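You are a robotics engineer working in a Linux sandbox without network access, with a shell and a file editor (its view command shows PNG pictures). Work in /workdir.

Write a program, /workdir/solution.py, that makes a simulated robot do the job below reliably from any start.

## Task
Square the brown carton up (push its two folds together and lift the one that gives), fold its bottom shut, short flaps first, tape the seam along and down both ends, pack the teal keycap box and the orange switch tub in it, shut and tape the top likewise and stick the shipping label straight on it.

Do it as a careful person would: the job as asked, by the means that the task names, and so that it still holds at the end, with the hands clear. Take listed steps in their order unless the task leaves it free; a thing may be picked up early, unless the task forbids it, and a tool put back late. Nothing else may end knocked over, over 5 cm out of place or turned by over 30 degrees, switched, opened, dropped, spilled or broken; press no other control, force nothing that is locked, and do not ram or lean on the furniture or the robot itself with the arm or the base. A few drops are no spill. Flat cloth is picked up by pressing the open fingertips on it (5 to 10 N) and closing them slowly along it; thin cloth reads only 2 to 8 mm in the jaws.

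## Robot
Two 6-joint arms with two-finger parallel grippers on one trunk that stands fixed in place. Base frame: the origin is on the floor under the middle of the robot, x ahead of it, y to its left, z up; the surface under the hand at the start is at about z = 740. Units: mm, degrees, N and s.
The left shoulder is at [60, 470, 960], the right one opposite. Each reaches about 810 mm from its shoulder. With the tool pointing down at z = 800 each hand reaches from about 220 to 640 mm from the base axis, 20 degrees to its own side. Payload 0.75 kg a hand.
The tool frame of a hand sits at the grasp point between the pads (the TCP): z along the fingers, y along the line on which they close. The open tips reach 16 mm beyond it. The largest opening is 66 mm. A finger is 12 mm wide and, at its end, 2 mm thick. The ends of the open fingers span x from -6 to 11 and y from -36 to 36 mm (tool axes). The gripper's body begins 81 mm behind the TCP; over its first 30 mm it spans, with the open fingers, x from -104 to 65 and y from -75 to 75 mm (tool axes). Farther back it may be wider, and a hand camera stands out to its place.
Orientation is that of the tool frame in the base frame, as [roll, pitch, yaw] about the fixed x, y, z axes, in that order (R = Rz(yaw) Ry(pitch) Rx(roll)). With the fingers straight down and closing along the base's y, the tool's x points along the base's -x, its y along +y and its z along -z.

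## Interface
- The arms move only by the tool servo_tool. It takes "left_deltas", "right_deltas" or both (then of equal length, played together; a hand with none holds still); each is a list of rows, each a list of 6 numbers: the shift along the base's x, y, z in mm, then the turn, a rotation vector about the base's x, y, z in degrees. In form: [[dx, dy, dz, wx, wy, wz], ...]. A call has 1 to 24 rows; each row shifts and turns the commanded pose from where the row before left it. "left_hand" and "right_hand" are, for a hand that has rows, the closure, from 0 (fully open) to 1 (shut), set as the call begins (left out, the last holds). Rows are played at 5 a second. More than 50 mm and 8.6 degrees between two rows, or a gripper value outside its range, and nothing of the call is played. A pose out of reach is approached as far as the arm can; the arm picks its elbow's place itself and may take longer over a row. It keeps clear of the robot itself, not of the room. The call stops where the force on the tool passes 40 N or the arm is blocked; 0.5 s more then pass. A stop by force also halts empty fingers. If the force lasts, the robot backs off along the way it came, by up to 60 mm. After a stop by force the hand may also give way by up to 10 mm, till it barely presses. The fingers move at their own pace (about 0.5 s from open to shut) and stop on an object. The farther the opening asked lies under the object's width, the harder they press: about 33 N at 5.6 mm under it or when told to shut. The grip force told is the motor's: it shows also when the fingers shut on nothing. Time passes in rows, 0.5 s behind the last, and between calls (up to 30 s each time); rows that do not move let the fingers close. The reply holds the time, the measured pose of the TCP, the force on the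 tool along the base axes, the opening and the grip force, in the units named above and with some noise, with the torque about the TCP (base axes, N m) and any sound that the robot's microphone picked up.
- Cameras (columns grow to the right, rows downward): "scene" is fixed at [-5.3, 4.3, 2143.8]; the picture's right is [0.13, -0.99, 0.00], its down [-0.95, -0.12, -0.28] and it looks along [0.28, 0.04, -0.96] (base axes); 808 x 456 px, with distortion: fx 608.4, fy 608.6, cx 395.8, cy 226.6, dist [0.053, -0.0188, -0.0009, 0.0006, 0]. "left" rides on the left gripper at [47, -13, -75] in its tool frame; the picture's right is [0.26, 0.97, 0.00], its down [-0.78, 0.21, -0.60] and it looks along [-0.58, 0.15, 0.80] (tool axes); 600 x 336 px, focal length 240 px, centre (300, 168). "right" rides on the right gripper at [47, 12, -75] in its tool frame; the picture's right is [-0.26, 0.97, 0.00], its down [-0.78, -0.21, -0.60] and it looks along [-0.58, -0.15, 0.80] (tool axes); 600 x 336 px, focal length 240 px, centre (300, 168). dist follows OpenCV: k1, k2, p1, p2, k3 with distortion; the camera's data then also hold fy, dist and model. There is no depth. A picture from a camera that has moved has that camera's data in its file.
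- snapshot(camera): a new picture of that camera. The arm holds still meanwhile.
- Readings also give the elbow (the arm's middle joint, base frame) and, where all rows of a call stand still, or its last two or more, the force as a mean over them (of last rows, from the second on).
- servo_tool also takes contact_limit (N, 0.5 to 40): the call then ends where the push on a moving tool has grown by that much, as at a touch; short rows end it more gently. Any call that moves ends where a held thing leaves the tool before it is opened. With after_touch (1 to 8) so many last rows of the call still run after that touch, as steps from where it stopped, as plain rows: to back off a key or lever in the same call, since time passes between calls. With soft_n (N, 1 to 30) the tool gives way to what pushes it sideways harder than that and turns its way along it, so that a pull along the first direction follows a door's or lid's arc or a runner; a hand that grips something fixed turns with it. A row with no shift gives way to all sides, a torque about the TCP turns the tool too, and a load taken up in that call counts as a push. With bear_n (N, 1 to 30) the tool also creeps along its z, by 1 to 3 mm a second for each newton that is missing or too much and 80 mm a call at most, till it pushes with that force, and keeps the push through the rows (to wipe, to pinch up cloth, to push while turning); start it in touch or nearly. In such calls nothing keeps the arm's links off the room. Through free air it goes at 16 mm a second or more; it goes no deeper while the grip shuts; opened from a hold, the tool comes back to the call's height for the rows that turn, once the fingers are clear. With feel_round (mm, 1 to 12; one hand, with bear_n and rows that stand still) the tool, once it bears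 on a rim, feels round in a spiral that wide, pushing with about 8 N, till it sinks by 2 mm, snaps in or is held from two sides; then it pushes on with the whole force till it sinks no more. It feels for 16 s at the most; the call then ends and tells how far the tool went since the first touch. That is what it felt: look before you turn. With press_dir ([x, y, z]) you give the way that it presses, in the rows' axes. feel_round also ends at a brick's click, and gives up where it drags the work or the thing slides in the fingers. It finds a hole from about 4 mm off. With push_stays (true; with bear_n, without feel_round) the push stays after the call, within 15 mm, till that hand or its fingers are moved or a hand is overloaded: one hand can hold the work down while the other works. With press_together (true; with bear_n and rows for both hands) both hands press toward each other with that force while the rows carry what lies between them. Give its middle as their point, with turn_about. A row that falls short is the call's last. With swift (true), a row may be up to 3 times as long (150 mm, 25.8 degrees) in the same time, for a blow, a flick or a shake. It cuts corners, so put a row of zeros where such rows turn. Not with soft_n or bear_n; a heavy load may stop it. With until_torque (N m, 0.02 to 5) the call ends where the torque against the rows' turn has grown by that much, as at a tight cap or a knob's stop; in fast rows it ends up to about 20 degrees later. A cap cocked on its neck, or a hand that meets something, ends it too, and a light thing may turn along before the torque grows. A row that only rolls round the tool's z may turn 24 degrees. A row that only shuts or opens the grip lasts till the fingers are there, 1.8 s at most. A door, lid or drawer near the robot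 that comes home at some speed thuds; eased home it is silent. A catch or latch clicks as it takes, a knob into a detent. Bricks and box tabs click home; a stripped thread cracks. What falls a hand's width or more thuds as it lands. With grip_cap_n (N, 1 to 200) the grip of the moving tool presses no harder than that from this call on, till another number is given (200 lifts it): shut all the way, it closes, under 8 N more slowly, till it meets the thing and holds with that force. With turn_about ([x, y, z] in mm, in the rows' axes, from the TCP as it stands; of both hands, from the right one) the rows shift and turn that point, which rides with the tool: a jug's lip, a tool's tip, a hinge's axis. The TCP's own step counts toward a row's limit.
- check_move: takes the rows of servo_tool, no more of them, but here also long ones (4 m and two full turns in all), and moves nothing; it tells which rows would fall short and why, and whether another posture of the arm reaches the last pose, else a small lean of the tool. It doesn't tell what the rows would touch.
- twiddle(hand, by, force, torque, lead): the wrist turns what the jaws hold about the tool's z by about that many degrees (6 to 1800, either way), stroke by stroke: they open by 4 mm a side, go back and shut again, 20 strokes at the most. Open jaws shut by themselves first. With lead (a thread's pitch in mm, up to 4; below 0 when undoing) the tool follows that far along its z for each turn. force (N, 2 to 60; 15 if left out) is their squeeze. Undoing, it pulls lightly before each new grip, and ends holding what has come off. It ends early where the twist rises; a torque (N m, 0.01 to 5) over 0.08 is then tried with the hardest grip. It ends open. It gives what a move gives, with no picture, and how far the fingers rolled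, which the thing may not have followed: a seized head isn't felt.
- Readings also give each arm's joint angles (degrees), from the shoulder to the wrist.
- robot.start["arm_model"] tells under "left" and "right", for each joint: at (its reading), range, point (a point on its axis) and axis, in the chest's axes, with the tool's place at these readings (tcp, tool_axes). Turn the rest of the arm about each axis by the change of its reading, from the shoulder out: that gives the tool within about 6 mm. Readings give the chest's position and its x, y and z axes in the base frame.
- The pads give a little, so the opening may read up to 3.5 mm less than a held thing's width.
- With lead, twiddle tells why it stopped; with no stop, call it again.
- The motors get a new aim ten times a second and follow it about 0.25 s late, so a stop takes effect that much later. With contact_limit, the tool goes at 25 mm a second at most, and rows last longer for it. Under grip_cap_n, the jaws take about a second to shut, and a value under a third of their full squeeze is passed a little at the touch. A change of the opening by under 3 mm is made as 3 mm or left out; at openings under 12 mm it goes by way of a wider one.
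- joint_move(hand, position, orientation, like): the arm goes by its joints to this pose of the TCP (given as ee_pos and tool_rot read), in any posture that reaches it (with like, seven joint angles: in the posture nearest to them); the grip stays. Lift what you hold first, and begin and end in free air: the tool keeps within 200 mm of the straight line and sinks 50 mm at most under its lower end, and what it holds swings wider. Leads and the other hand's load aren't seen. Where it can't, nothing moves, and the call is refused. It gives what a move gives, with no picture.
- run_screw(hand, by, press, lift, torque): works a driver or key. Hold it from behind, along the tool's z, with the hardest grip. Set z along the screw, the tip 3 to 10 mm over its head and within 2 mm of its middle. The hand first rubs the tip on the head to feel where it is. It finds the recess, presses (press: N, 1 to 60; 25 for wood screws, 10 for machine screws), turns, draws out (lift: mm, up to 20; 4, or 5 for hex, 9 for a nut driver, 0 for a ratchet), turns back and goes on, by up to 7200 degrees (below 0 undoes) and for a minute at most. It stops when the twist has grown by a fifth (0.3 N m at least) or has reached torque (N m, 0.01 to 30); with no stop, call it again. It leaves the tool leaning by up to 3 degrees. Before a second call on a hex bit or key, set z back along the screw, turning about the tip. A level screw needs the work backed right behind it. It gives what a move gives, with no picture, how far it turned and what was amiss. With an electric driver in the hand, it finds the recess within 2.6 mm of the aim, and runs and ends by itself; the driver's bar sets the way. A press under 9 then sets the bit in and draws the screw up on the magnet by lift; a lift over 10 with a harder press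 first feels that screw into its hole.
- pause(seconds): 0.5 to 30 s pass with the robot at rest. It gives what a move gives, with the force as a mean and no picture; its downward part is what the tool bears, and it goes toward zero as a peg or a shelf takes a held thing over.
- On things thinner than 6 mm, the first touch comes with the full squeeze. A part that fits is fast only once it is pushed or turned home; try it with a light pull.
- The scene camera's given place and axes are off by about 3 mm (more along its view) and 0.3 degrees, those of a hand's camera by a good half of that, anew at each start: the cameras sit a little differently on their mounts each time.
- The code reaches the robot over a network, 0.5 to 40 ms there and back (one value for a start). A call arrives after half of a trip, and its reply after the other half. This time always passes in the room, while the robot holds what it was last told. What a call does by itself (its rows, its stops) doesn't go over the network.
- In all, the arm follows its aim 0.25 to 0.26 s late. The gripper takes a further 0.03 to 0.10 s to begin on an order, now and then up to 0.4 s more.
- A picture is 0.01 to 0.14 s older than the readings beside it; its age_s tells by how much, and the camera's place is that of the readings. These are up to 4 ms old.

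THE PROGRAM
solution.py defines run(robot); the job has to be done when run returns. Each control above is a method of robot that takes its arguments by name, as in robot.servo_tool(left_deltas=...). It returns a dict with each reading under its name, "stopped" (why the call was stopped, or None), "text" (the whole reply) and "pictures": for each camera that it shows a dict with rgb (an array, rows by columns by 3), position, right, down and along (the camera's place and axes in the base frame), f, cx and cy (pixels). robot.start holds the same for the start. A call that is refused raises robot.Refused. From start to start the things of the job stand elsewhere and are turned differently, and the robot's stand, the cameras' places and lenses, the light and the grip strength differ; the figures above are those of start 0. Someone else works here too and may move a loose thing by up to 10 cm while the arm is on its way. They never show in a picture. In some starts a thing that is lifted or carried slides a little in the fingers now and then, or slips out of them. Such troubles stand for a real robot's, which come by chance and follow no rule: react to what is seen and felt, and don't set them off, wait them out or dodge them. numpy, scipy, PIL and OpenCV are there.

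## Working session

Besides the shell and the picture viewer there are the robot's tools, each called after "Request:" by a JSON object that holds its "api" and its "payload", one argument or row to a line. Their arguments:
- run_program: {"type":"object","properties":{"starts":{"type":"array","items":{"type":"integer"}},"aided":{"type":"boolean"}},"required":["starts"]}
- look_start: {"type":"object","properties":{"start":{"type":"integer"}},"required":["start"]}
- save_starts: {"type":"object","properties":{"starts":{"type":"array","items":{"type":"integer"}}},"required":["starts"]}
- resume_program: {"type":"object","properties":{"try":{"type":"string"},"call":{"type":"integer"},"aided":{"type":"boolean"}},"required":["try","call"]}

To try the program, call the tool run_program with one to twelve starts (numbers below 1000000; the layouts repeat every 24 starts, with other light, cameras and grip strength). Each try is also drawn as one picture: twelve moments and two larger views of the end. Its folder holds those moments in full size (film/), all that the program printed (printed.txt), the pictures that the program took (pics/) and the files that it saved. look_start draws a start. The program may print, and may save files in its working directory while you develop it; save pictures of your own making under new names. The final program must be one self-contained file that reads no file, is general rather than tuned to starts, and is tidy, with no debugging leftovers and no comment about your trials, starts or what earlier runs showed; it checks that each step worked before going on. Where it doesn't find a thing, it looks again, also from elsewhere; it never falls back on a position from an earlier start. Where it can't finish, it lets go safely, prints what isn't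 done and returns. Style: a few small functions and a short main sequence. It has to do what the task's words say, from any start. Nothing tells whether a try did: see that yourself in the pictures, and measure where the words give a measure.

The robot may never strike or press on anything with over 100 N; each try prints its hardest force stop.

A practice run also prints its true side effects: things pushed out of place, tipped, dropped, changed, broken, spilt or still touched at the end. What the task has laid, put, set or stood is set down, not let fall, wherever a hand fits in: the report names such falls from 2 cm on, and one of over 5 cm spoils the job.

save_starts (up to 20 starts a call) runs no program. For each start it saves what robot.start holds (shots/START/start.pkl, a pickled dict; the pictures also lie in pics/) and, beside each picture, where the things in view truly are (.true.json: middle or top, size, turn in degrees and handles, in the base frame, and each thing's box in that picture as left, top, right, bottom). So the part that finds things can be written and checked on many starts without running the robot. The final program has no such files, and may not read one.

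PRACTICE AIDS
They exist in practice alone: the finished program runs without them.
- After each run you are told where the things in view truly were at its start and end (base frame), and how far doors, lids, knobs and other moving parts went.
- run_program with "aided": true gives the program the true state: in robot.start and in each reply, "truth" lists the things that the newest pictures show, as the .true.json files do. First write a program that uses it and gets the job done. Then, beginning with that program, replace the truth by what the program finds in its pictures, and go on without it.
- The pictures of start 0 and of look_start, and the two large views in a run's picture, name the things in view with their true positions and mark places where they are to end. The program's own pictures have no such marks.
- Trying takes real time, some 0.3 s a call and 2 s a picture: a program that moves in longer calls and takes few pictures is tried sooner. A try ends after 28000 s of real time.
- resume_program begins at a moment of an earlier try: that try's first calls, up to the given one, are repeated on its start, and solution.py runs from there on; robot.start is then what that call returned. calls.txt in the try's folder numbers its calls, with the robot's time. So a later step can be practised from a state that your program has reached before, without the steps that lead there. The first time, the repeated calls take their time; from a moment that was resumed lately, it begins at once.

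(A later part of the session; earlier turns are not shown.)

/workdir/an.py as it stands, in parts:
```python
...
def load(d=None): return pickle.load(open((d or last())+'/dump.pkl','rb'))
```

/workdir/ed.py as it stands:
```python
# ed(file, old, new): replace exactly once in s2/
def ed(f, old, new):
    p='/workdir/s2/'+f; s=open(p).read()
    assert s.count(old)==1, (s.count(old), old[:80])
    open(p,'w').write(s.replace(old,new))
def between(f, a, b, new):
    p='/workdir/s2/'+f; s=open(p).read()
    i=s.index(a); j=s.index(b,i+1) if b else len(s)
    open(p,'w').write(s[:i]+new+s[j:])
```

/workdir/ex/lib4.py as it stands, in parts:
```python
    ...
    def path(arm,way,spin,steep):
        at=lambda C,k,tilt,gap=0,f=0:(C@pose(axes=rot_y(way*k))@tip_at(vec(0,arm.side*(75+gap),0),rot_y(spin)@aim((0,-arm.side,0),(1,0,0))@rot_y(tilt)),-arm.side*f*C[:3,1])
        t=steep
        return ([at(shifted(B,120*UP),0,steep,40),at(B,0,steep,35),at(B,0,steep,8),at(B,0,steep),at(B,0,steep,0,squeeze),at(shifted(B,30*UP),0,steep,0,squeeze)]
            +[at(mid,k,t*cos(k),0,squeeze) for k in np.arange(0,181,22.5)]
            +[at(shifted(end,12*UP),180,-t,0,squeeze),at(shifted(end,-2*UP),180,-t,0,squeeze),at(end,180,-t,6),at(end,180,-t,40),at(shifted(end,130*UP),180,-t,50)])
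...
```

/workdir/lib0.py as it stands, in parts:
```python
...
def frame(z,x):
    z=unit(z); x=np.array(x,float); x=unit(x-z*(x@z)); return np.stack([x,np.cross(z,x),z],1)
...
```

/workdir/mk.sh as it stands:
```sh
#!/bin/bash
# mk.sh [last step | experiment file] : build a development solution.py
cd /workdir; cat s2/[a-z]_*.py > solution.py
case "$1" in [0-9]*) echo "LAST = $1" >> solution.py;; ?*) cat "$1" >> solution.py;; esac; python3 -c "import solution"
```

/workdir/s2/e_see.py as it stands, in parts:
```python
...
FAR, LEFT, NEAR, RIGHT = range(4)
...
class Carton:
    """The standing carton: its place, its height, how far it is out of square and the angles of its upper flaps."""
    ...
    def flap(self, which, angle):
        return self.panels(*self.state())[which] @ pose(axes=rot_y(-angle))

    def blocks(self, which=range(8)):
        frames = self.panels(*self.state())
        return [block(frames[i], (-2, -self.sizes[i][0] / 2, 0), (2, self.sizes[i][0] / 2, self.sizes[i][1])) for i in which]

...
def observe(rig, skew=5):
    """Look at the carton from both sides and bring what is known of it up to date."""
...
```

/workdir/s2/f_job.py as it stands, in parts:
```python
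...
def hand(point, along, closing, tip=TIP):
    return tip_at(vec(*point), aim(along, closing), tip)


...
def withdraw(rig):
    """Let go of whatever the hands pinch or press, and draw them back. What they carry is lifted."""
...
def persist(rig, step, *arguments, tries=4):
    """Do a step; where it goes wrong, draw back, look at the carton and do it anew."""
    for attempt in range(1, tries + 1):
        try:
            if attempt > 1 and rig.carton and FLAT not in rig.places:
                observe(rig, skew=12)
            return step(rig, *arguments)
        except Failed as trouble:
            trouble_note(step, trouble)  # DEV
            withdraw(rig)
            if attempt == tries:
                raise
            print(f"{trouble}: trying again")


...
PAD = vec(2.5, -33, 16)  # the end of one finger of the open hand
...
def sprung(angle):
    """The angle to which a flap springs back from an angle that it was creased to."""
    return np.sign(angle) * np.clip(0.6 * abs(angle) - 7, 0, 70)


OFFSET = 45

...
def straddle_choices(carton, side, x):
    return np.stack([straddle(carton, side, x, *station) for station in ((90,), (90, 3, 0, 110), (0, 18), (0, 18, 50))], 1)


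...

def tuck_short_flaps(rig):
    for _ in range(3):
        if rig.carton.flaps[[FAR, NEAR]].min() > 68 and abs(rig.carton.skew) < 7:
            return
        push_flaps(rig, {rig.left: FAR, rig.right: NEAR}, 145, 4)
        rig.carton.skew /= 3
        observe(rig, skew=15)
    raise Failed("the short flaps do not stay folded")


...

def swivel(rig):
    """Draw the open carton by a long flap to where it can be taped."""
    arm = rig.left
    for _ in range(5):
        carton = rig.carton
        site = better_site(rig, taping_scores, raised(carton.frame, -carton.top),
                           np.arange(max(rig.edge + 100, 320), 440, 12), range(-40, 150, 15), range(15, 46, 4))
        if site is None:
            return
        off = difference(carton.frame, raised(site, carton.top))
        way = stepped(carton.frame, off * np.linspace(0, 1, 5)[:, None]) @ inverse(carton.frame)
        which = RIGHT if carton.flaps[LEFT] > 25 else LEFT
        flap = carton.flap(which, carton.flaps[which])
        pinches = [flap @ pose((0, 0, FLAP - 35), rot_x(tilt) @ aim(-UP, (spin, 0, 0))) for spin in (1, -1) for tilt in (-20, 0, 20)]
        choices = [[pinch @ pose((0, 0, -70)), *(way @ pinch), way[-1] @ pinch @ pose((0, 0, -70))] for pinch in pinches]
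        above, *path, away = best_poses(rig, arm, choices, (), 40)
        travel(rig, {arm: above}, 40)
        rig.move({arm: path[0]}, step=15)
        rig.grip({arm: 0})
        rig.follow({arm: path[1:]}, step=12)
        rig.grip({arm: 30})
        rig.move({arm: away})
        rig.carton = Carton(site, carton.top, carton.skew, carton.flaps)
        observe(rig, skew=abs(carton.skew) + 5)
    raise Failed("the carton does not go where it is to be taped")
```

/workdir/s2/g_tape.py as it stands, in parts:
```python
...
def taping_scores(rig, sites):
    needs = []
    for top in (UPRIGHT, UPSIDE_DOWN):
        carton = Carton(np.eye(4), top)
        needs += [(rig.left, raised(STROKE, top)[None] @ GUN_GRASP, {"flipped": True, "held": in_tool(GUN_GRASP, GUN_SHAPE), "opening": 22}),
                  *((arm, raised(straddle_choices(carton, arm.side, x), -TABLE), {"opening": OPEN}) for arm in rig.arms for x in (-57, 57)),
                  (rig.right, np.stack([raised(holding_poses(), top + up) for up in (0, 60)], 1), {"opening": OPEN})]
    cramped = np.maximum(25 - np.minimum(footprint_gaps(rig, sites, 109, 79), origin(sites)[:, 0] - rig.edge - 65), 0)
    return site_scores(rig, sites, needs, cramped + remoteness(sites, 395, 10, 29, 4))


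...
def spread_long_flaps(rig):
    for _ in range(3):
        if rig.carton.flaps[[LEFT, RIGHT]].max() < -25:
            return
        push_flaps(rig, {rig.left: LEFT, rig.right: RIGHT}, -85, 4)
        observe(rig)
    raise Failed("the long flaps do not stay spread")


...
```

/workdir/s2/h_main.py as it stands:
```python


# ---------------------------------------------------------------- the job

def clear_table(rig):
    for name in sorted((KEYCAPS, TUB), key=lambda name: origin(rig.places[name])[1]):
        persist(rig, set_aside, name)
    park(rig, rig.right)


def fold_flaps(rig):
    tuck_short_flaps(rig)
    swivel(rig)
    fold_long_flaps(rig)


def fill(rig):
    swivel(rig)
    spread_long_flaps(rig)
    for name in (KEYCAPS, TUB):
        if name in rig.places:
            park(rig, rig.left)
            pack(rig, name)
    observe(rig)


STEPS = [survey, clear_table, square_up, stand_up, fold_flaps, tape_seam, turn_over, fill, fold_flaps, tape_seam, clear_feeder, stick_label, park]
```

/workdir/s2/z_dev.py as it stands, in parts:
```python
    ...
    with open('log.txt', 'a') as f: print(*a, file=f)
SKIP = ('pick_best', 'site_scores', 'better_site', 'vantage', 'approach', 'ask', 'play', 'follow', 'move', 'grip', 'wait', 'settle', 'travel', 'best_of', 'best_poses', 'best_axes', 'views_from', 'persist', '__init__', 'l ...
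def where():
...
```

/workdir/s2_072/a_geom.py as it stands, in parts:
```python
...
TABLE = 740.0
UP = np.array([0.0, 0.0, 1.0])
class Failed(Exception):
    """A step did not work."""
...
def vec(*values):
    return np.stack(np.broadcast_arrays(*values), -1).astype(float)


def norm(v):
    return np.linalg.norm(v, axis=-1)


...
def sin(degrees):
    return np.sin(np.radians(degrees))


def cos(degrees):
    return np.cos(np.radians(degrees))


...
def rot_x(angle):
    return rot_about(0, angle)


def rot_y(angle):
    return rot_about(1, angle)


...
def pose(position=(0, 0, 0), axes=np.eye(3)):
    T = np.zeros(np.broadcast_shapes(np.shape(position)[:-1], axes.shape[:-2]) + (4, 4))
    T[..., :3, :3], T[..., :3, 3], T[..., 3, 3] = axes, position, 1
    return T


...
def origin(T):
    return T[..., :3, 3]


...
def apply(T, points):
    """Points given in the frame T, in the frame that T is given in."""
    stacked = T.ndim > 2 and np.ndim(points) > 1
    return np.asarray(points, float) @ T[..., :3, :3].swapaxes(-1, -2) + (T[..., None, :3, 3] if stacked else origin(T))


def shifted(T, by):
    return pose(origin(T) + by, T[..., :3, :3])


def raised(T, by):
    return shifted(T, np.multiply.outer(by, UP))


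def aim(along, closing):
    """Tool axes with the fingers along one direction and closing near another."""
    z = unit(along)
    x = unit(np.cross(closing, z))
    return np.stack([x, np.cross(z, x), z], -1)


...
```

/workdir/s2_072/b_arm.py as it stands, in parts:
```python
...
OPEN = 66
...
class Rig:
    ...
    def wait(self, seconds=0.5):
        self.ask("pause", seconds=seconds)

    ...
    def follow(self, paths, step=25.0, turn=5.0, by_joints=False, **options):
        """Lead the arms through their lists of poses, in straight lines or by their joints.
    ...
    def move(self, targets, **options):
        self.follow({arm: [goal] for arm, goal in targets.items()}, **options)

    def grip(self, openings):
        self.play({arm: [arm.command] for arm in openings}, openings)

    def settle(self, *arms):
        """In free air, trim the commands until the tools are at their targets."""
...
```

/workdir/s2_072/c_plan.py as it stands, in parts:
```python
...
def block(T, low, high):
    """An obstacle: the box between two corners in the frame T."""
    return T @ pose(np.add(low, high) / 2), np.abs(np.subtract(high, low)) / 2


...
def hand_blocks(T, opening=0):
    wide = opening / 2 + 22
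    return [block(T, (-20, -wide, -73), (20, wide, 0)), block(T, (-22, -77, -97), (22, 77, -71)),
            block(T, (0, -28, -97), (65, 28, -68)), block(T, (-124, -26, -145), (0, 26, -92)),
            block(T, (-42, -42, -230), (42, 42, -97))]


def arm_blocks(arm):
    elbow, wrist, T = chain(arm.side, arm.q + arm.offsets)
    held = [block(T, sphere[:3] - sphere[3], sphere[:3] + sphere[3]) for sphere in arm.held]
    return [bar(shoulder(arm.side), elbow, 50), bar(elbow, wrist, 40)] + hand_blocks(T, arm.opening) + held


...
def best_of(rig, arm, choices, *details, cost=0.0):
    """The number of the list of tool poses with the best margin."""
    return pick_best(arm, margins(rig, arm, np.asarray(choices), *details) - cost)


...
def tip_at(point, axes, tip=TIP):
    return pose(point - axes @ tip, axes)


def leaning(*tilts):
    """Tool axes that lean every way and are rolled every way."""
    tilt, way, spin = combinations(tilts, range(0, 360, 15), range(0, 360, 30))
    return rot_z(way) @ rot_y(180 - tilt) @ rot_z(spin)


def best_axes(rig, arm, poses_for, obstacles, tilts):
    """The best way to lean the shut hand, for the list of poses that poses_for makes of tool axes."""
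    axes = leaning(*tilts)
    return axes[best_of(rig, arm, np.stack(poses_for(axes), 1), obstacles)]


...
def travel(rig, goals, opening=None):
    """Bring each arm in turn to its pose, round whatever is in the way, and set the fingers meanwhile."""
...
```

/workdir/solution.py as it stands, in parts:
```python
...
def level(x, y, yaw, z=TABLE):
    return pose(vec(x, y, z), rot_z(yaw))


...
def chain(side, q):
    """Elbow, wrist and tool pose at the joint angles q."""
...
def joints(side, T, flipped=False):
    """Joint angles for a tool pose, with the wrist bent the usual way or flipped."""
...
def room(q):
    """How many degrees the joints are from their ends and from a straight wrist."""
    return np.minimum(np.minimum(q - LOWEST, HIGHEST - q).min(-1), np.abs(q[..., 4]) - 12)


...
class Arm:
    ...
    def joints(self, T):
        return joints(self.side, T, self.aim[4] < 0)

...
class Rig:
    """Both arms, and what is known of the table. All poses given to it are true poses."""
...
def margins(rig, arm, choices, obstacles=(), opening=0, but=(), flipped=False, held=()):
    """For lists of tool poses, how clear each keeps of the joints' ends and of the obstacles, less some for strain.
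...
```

```bash
cd /workdir; python3 - <<'E'
from ed import *
between('f_job.py','OFFSET = 45','def swivel(','''def push_along(rig, paths):
    """Lead hands along their paths a little at a time, and give up where they are held back."""
    for first in range(0, len(next(iter(paths.values()))), 2):
        rig.follow({arm: path[first:first + 2] for arm, path in paths.items()}, step=10)
        if max(norm(origin(arm.pose) - origin(arm.target)) for arm in paths) > 21:
            raise Failed("a flap is stuck")


class Stroke:
    """A plan for a fingertip that pushes a flap to an angle. Its methods return lists of goals for the hand."""

    def __init__(self, rig, arm, flap, end, obstacles=()):
        self.arm, self.flap, self.begin, self.end = arm, flap, min(rig.carton.flaps[flap], 50), end
        self.carton = rig.carton
        self.axes, self.tip, self.way, near = self.choices()
        stations = [(angle,) for angle in np.linspace(self.begin, end, 4)] + [(self.begin, 20, 50), (sprung(end), 20, 50)]
        best = best_of(rig, arm, np.stack([self.spot(*station) for station in stations], 1),
                       [[*near, *obstacles]] * 4 + [list(obstacles)], self.opening)
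        self.axes, self.tip = self.axes[best], np.broadcast_to(self.tip, (best + 1, 3))[best] if self.tip.ndim < 2 else self.tip[best]

    def spot(self, angle, off=0, up=0):
        point = apply(self.carton.flap(self.flap, angle), self.touch(angle) - off * np.sign(self.way) * (1, 0, 0)) + up * UP
        return pose(point - (self.axes @ self.tip[..., None])[..., 0], self.axes)
''' if 0 else '''def push_along(rig, paths):
    """Lead hands along their paths a little at a time, and give up where they are held back."""
    for first in range(0, len(next(iter(paths.values()))), 2):
        rig.follow({arm: path[first:first + 2] for arm, path in paths.items()}, step=10)
        if max(norm(origin(arm.pose) - origin(arm.target)) for arm in paths) > 21:
            raise Failed("a flap is stuck")


class Stroke:
    """A plan for a fingertip that pushes a flap to an angle.

    holds are choices for the hand's pose about that fingertip, and way is the push in the flap's frame."""
    opening = 0

    def __init__(self, rig, arm, carton, flap, end, holds, way, obstacles):
        self.arm, self.carton, self.flap, self.holds, self.way = arm, carton, flap, holds, way
        self.begin, self.end = min(carton.flaps[flap], 50), end
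        choices = [self.spot(angle) for angle in np.linspace(self.begin, end, 4)] + [self.start(), self.release()[-1]]
        self.holds = holds[best_of(rig, arm, np.stack(choices, 1), [obstacles] * 5, self.opening)]

    def spot(self, angle, off=0, up=0):
        point = self.touch(angle) - (off * np.sign(self.way[0]), 0, 0)
        return shifted(self.holds, apply(self.carton.flap(self.flap, angle), point) + up * UP)

    def start(self):
        return self.spot(self.begin, 20, 50)

    def bend(self):
        return [(self.spot(angle), self.carton.flap(self.flap, angle)[:3, :3] @ self.way * min(1, i / 4))
                for i, angle in enumerate(np.linspace(self.begin, self.end, 10))]

    def release(self):
        angles = np.linspace(self.end, sprung(self.end), 4)[1:]
        return [self.spot(angle, 6 if self.end > 100 else 20) for angle in angles] + [self.spot(angles[-1], 20, 50)]


class Tucking(Stroke):
    """Folds a short flap deep into the carton. It pushes near the corner that sticks out, which squares the carton."""

    def __init__(self, rig, arm, flap):
        self.aside = np.clip(rig.carton.skew / 8, -1, 1)
        carton = Carton(rig.carton.frame, rig.carton.top, 0, rig.carton.flaps)
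        other_half = block(carton.flap(flap, 0), (-400, -300, 0), (-107, 90, 400))
        super().__init__(rig, arm, carton, flap, 142, tip_at(0, leaning(10, 20, 28, 36)), vec(-4, -2.5 * self.aside, 0),
                         carton.blocks((1, 3, 5, 7)) + [other_half])

    def touch(self, angle):
        return vec(4 + max(0, 45 - angle) / 4, 42 * self.aside, 48 + max(0, 60 - angle) / 6)


class Spreading(Stroke):
    """Bends a long flap outward."""

    def __init__(self, rig, arm, flap):
        other_half = block(rig.carton.flap(flap, 0), (-400, -300, 0), (-68, 300, 400))
        super().__init__(rig, arm, rig.carton, flap, -85, tip_at(0, leaning(10, 20, 28)), vec(4, 0, 0),
                         rig.carton.blocks((0, 2, 4, 6)) + [other_half])

    def touch(self, angle):
        return vec(-4, 0, 56)


class Shutting(Stroke):
    """Folds a long flap in with the inner finger of the open hand. The outer one ends beside the wall, as a stop."""
    opening = OPEN

    def __init__(self, rig, arm, end, obstacles=()):
        super().__init__(rig, arm, rig.carton, LEFT if arm is rig.left else RIGHT, end, straddles(arm.side, rig.carton.frame),
                         vec(-5, 0, 0), list(obstacles))

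    def touch(self, angle):
        return vec(3 + max(0, -angle) / 3, -30 * self.arm.side, 56)


def straddles(side, frame):
    """Poses of an open hand about its inner fingertip, with the outer one lower and farther from the carton's middle."""
    return np.array([tip_at(0, frame[:3, :3] @ rot_x(-20 * side) @ aim(-UP, (0, side * spin, 0)) @ rot_y(lean), PAD * (1, spin, 1))
                     for spin in (1, -1) for lean in range(-30, 31, 10)])


def push_flaps(rig, strokes):
    """Push flaps at once, each with its hand, and let them spring back."""
    travel(rig, {stroke.arm: stroke.start() for stroke in strokes}, strokes[0].opening)
    rig.move({stroke.arm: stroke.spot(stroke.begin, 18) for stroke in strokes})
    push_along(rig, {stroke.arm: stroke.bend() for stroke in strokes})
    let_spring(rig, strokes)


def let_spring(rig, strokes):
    rig.wait()
    rig.follow({stroke.arm: stroke.release() for stroke in strokes}, step=14)
    for stroke in strokes:
        rig.carton.flaps[stroke.flap] = sprung(stroke.end)


def pinch_pose(carton, angle, spin, back=0, inward=0):
    """The right hand round the near end of the left long flap."""
    return carton.flap(LEFT, angle) @ hand((-inward, 56 + back * sin(50), 10 + back * cos(50)), (0, -sin(50), -cos(50)), (spin, 0, 0))


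def pinch_choices(carton):
    return np.array([[pinch_pose(carton, angle, spin, back) for angle, back in ((-10, 0), (44, 0), (44, 100))] for spin in (1, -1)])


def lead_long_flap(rig):
    """The short flaps stand up enough to block the long ones: hold them down and lead the left long flap over them.

    Returns the pose to which the right hand, which holds that flap, can withdraw."""
    (left, right), carton = rig.arms, rig.carton
    spin, first = (1, -1)[best_of(rig, right, pinch_choices(carton))], np.clip(carton.flaps[LEFT], -15, 20)

    def on_short(axes, angle, off=4, up=0):
        return tip_at(apply(carton.flap(FAR, angle), (off, -12, 50)) + (up - 2) * UP, axes)

    leaned = Carton(carton.frame, carton.top, carton.skew, (90, 44, 90, carton.flaps[RIGHT]))
    axes = best_axes(rig, left, lambda axes: [on_short(axes, 95), on_short(axes, 60, 15, 50)],
                     [leaned.blocks((1, 5, 7)) + hand_blocks(pinch_pose(carton, 44, spin))], (10, 20, 28))
    above = pinch_pose(carton, first, spin, inward=5)
    travel(rig, {left: on_short(axes, 60, 15, 50), right: raised(above, 90)}, {left: 0, right: 56})
    rig.settle(right)
    push_along(rig, {left: [on_short(axes, 60, 15), on_short(axes, 80), (on_short(axes, 97), -1.5 * UP)],
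                     right: [raised(above, 40), raised(above, 15), pinch_pose(carton, first, spin)]})
    rig.move({right: pinch_pose(carton, 22, spin)})
    rig.grip({right: 0})
    if right.opening < 1.5:
        raise Failed("the long flap is not between the fingers")
    rig.follow({right: [pinch_pose(carton, angle, spin) for angle in (30, 37, 44)]}, step=10, turn=4, batch=3)
    rig.move({left: on_short(axes, 90, up=100)})
    carton.flaps[LEFT] = 44
    return [pinch_pose(carton, 44, spin, back, -9) for back in (0, 100)]


def crease_long_flaps(rig):
    """Press the long flaps flat in turn; the first hand keeps the short flaps down and the carton in place for the second."""
    left, right = rig.arms
    leaving = lead_long_flap(rig) if rig.carton.flaps[LEFT] < 38 else []
    strokes = [Shutting(rig, left, 97, arm_blocks(right)), Shutting(rig, right, 97)]
    for stroke in strokes:
        travel(rig, {stroke.arm: stroke.start()}, OPEN)
        rig.move({stroke.arm: stroke.spot(stroke.begin, 18)})
        if leaving:
            rig.move({left: stroke.spot(stroke.begin)}, step=6)
            rig.move({right: leaving.pop(0)}, step=3, grips={right: 38})
            rig.move({right: leaving.pop()}, step=12)
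        push_along(rig, {stroke.arm: stroke.bend()})
    let_spring(rig, strokes)
    rig.carton.flaps[[FAR, NEAR]] = 88


def tuck_short_flaps(rig):
    for _ in range(3):
        if rig.carton.flaps[[FAR, NEAR]].min() > 64 and abs(rig.carton.skew) < 7:
            return
        push_flaps(rig, [Tucking(rig, rig.left, FAR), Tucking(rig, rig.right, NEAR)])
        rig.carton.skew /= 3
        observe(rig, skew=15)
    raise Failed("the short flaps do not stay folded")


def fold_long_flaps(rig):
    """Crease both long flaps so that they lean far over the short ones."""
    for _ in range(5):
        lowest = rig.carton.flaps[[LEFT, RIGHT]].min()
        if lowest > 35:
            return
        swivel(rig)
        if lowest < -18:
            push_flaps(rig, [Shutting(rig, arm, 8) for arm in rig.arms])
        else:
            crease_long_flaps(rig)
        observe(rig)
    raise Failed("the long flaps do not fold over the short ones")


''')
ed('g_tape.py','''                  *((arm, raised(straddle_choices(carton, arm.side, x), -TABLE), {"opening": OPEN}) for arm in rig.arms for x in (-57, 57)),
''','''                  (rig.right, raised(pinch_choices(carton), -TABLE), {}),
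''')
ed('g_tape.py','push_flaps(rig, {rig.left: LEFT, rig.right: RIGHT}, -85, 4)','push_flaps(rig, [Spreading(rig, rig.left, LEFT), Spreading(rig, rig.right, RIGHT)])')
ed('h_main.py','''    tuck_short_flaps(rig)
    swivel(rig)
''','''    tuck_short_flaps(rig)
''')
ed('z_dev.py',"'plan', 'jump', 'g')","'plan', 'jump', 'g', 'push_along')")
ed('z_dev.py',"SKIP = (","SKIP = ('let_spring', ")
E
sed -i 's/ and FLAT not in rig.places:/ and FLAT not in rig.places:/' s2/f_job.py
./mk.sh; python3 dry.py -v 0 2>&1 | grep 'plan\|site\|TROUB\|calls\|route\|Error\|line' | sed -n '/stand_up/,/turning/p' | cut -c1-150 | grep -v observe
```

```text
     plan stand_up:1374 l 8
     plan stand_up:1374 r 8
     plan tuck_short_flaps:1554 l 17
     plan tuck_short_flaps:1554 r 18
    site taping_scores:1643 [368. -10.] 27 margins [-13, -20, 20, 5, 9, 20] score -21 here -1009
     plan swivel:1590 l 18
    site taping_scores:1643 [368. -10.] 27 margins [-13, -20, 20, 5, 9, 20] score -21 here -21
    plan lead_long_flap:1510 r -999
    TROUBLE fold_flaps the right hand cannot get to where it is needed #95 [('crease_long_flaps', 1536), ('lead_long_flap', 1510)]
    calls 95 cpu 5 wedge_open/l/tape gun:3
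```

```bash
cd /workdir; cat > t9.py <<'E'
import solution as S, numpy as np
np.set_printoptions(suppress=True,precision=0,linewidth=200)
for top in (170,98):
  c=S.Carton(S.level(385,10,29),top)
  for spin in (1,-1):
    for a,b in ((-10,0),(15,0),(44,0),(44,100)):
      T=S.pinch_pose(c,a,spin,b); print(top,spin,a,b,S.joints(-1,T),S.chain(-1,S.joints(-1,T))[1])
E
python3 t9.py
```

```text
170 1 -10 0 [ 80.  30.  86. -60.  50.  81.] [ 143.   -6. 1055.]
170 1 15 0 [ 74.  23. 100. -69.  27. 107.] [ 174.  -63. 1052.]
170 1 44 0 [  67.   20.  113. -155.   17. -149.] [ 206. -121. 1015.]
170 1 44 100 [  70.    1.  130. -144.   16. -158.] [ 161. -197. 1062.]
170 -1 -10 0 [ 80.  30.  87. -60.  50. -98.] [ 140.   -8. 1052.]
170 -1 15 0 [ 75.  23. 101. -70.  27. -71.] [ 171.  -64. 1049.]
170 -1 44 0 [  68.   21.  113. -154.   18.   31.] [ 202. -120. 1013.]
170 -1 44 100 [  71.    1.  130. -143.   17.   21.] [ 157. -196. 1059.]
98 1 -10 0 [ 80.  37.  89. -68.  46.  93.] [143.  -6. 983.]
98 1 15 0 [ 74.  31. 103. -90.  25. 132.] [174. -63. 980.]
98 1 44 0 [  67.   31.  114. -164.   28. -139.] [ 206. -121.  943.]
98 1 44 100 [  70.   13.  133. -161.   30. -140.] [ 161. -197.  990.]
98 -1 -10 0 [ 80.  38.  90. -68.  46. -86.] [140.  -8. 980.]
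98 -1 15 0 [ 75.  31. 103. -92.  26. -47.] [171. -64. 977.]
98 -1 44 0 [  68.   31.  114. -164.   28.   41.] [ 202. -120.  941.]
98 -1 44 100 [  71.   13.  134. -160.   30.   39.] [ 157. -196.  987.]
```

```bash
cd /workdir; python3 - <<'E'
from ed import *
ed('f_job.py','''hand((-inward, 56 + back * sin(50), 10 + back * cos(50)), (0, -sin(50), -cos(50)), (spin, 0, 0))''','''hand((-inward, 56 + back * sin(SLANT), 10 + back * cos(SLANT)), (0, -sin(SLANT), -cos(SLANT)), (spin, 0, 0))''')
ed('f_job.py','def pinch_pose(','SLANT = 58\n\n\ndef pinch_pose(')
E
./mk.sh; cat > t9.py <<'E'
import solution as S, numpy as np
np.set_printoptions(suppress=True,precision=0,linewidth=200)
for S.SLANT in (40,50,55,60,65):
  out=[]
  for top in (170,98):
   for st in ((385,10,29),(360,35,31),(408,5,23),(395,10,35)):
    c=S.Carton(S.level(*st),top)
    q=S.joints(-1,np.array([S.pinch_pose(c,a,-1,b) for a,b in ((-10,0),(15,0),(30,0),(44,0),(44,100))]))
    out.append(S.room(q).min())
  print(S.SLANT,np.array(out), S.pinch_pose(c,0,-1)[2,0])
E
python3 t9.py
```

```text
40 [ -6.  -8. -11.  -4.  -6.  -5.  -4.  -8.] 0.6427876096865394
50 [ 4.  5.  6. -3.  9.  9. 11. -1.] 0.766044443118978
55 [11. 12. 14.  5. 17. 16. 18.  3.] 0.8191520442889918
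60 [18. 18. 20. 13. 24. 24. 24. 11.] 0.8660254037844386
65 [25. 25. 27. 21. 30. 28. 26. 18.] 0.9063077870366499
```

```bash
cd /workdir; cat > t9.py <<'E'
import solution as S, numpy as np, pickle
np.set_printoptions(suppress=True,precision=0,linewidth=200)
class R: start=pickle.load(open('/workdir/shots/0/start.pkl','rb'))
rig=S.Rig(R); rig.furniture=[S.block(np.eye(4),(190,-900,0),(1200,900,740)),S.block(np.eye(4),(-300,-900,0),(175,900,835))]
for S.SLANT in (50,55,60,65):
  out=[]
  for top in (170,98):
   for st in ((385,10,29),(360,35,31),(408,5,23),(395,10,35)):
    c=S.Carton(S.level(*st),top)
    out.append(S.margins(rig,rig.right,S.pinch_choices(c)).clip(-99))
  print(S.SLANT,*out, S.joints(-1,S.pinch_pose(S.Carton(S.level(385,10,29),98),44,1)))
E
python3 t9.py
```

```text
50 [-99. -99.] [-99. -99.] [-99.   2.] [-99. -99.] [-99. -99.] [-99. -99.] [-99. -99.] [-99. -99.] [  67.   31.  114. -164.   28. -139.]
55 [-99.  16.] [-99.  16.] [-99.  16.] [-99. -99.] [-99. -30.] [-99. -30.] [-99. -29.] [-99. -31.] [  70.   32.  114. -155.   34. -145.]
60 [-99.  16.] [-99.  16.] [-99.  16.] [-99.  16.] [-99. -44.] [-99. -44.] [-99. -31.] [-99. -38.] [  72.   34.  114. -149.   40. -149.]
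65 [-99.  14.] [-99.  14.] [-99.  15.] [-99.  14.] [-99. -50.] [-99. -58.] [-99. -32.] [-99. -41.] [  74.   36.  113. -143.   46. -152.]
```

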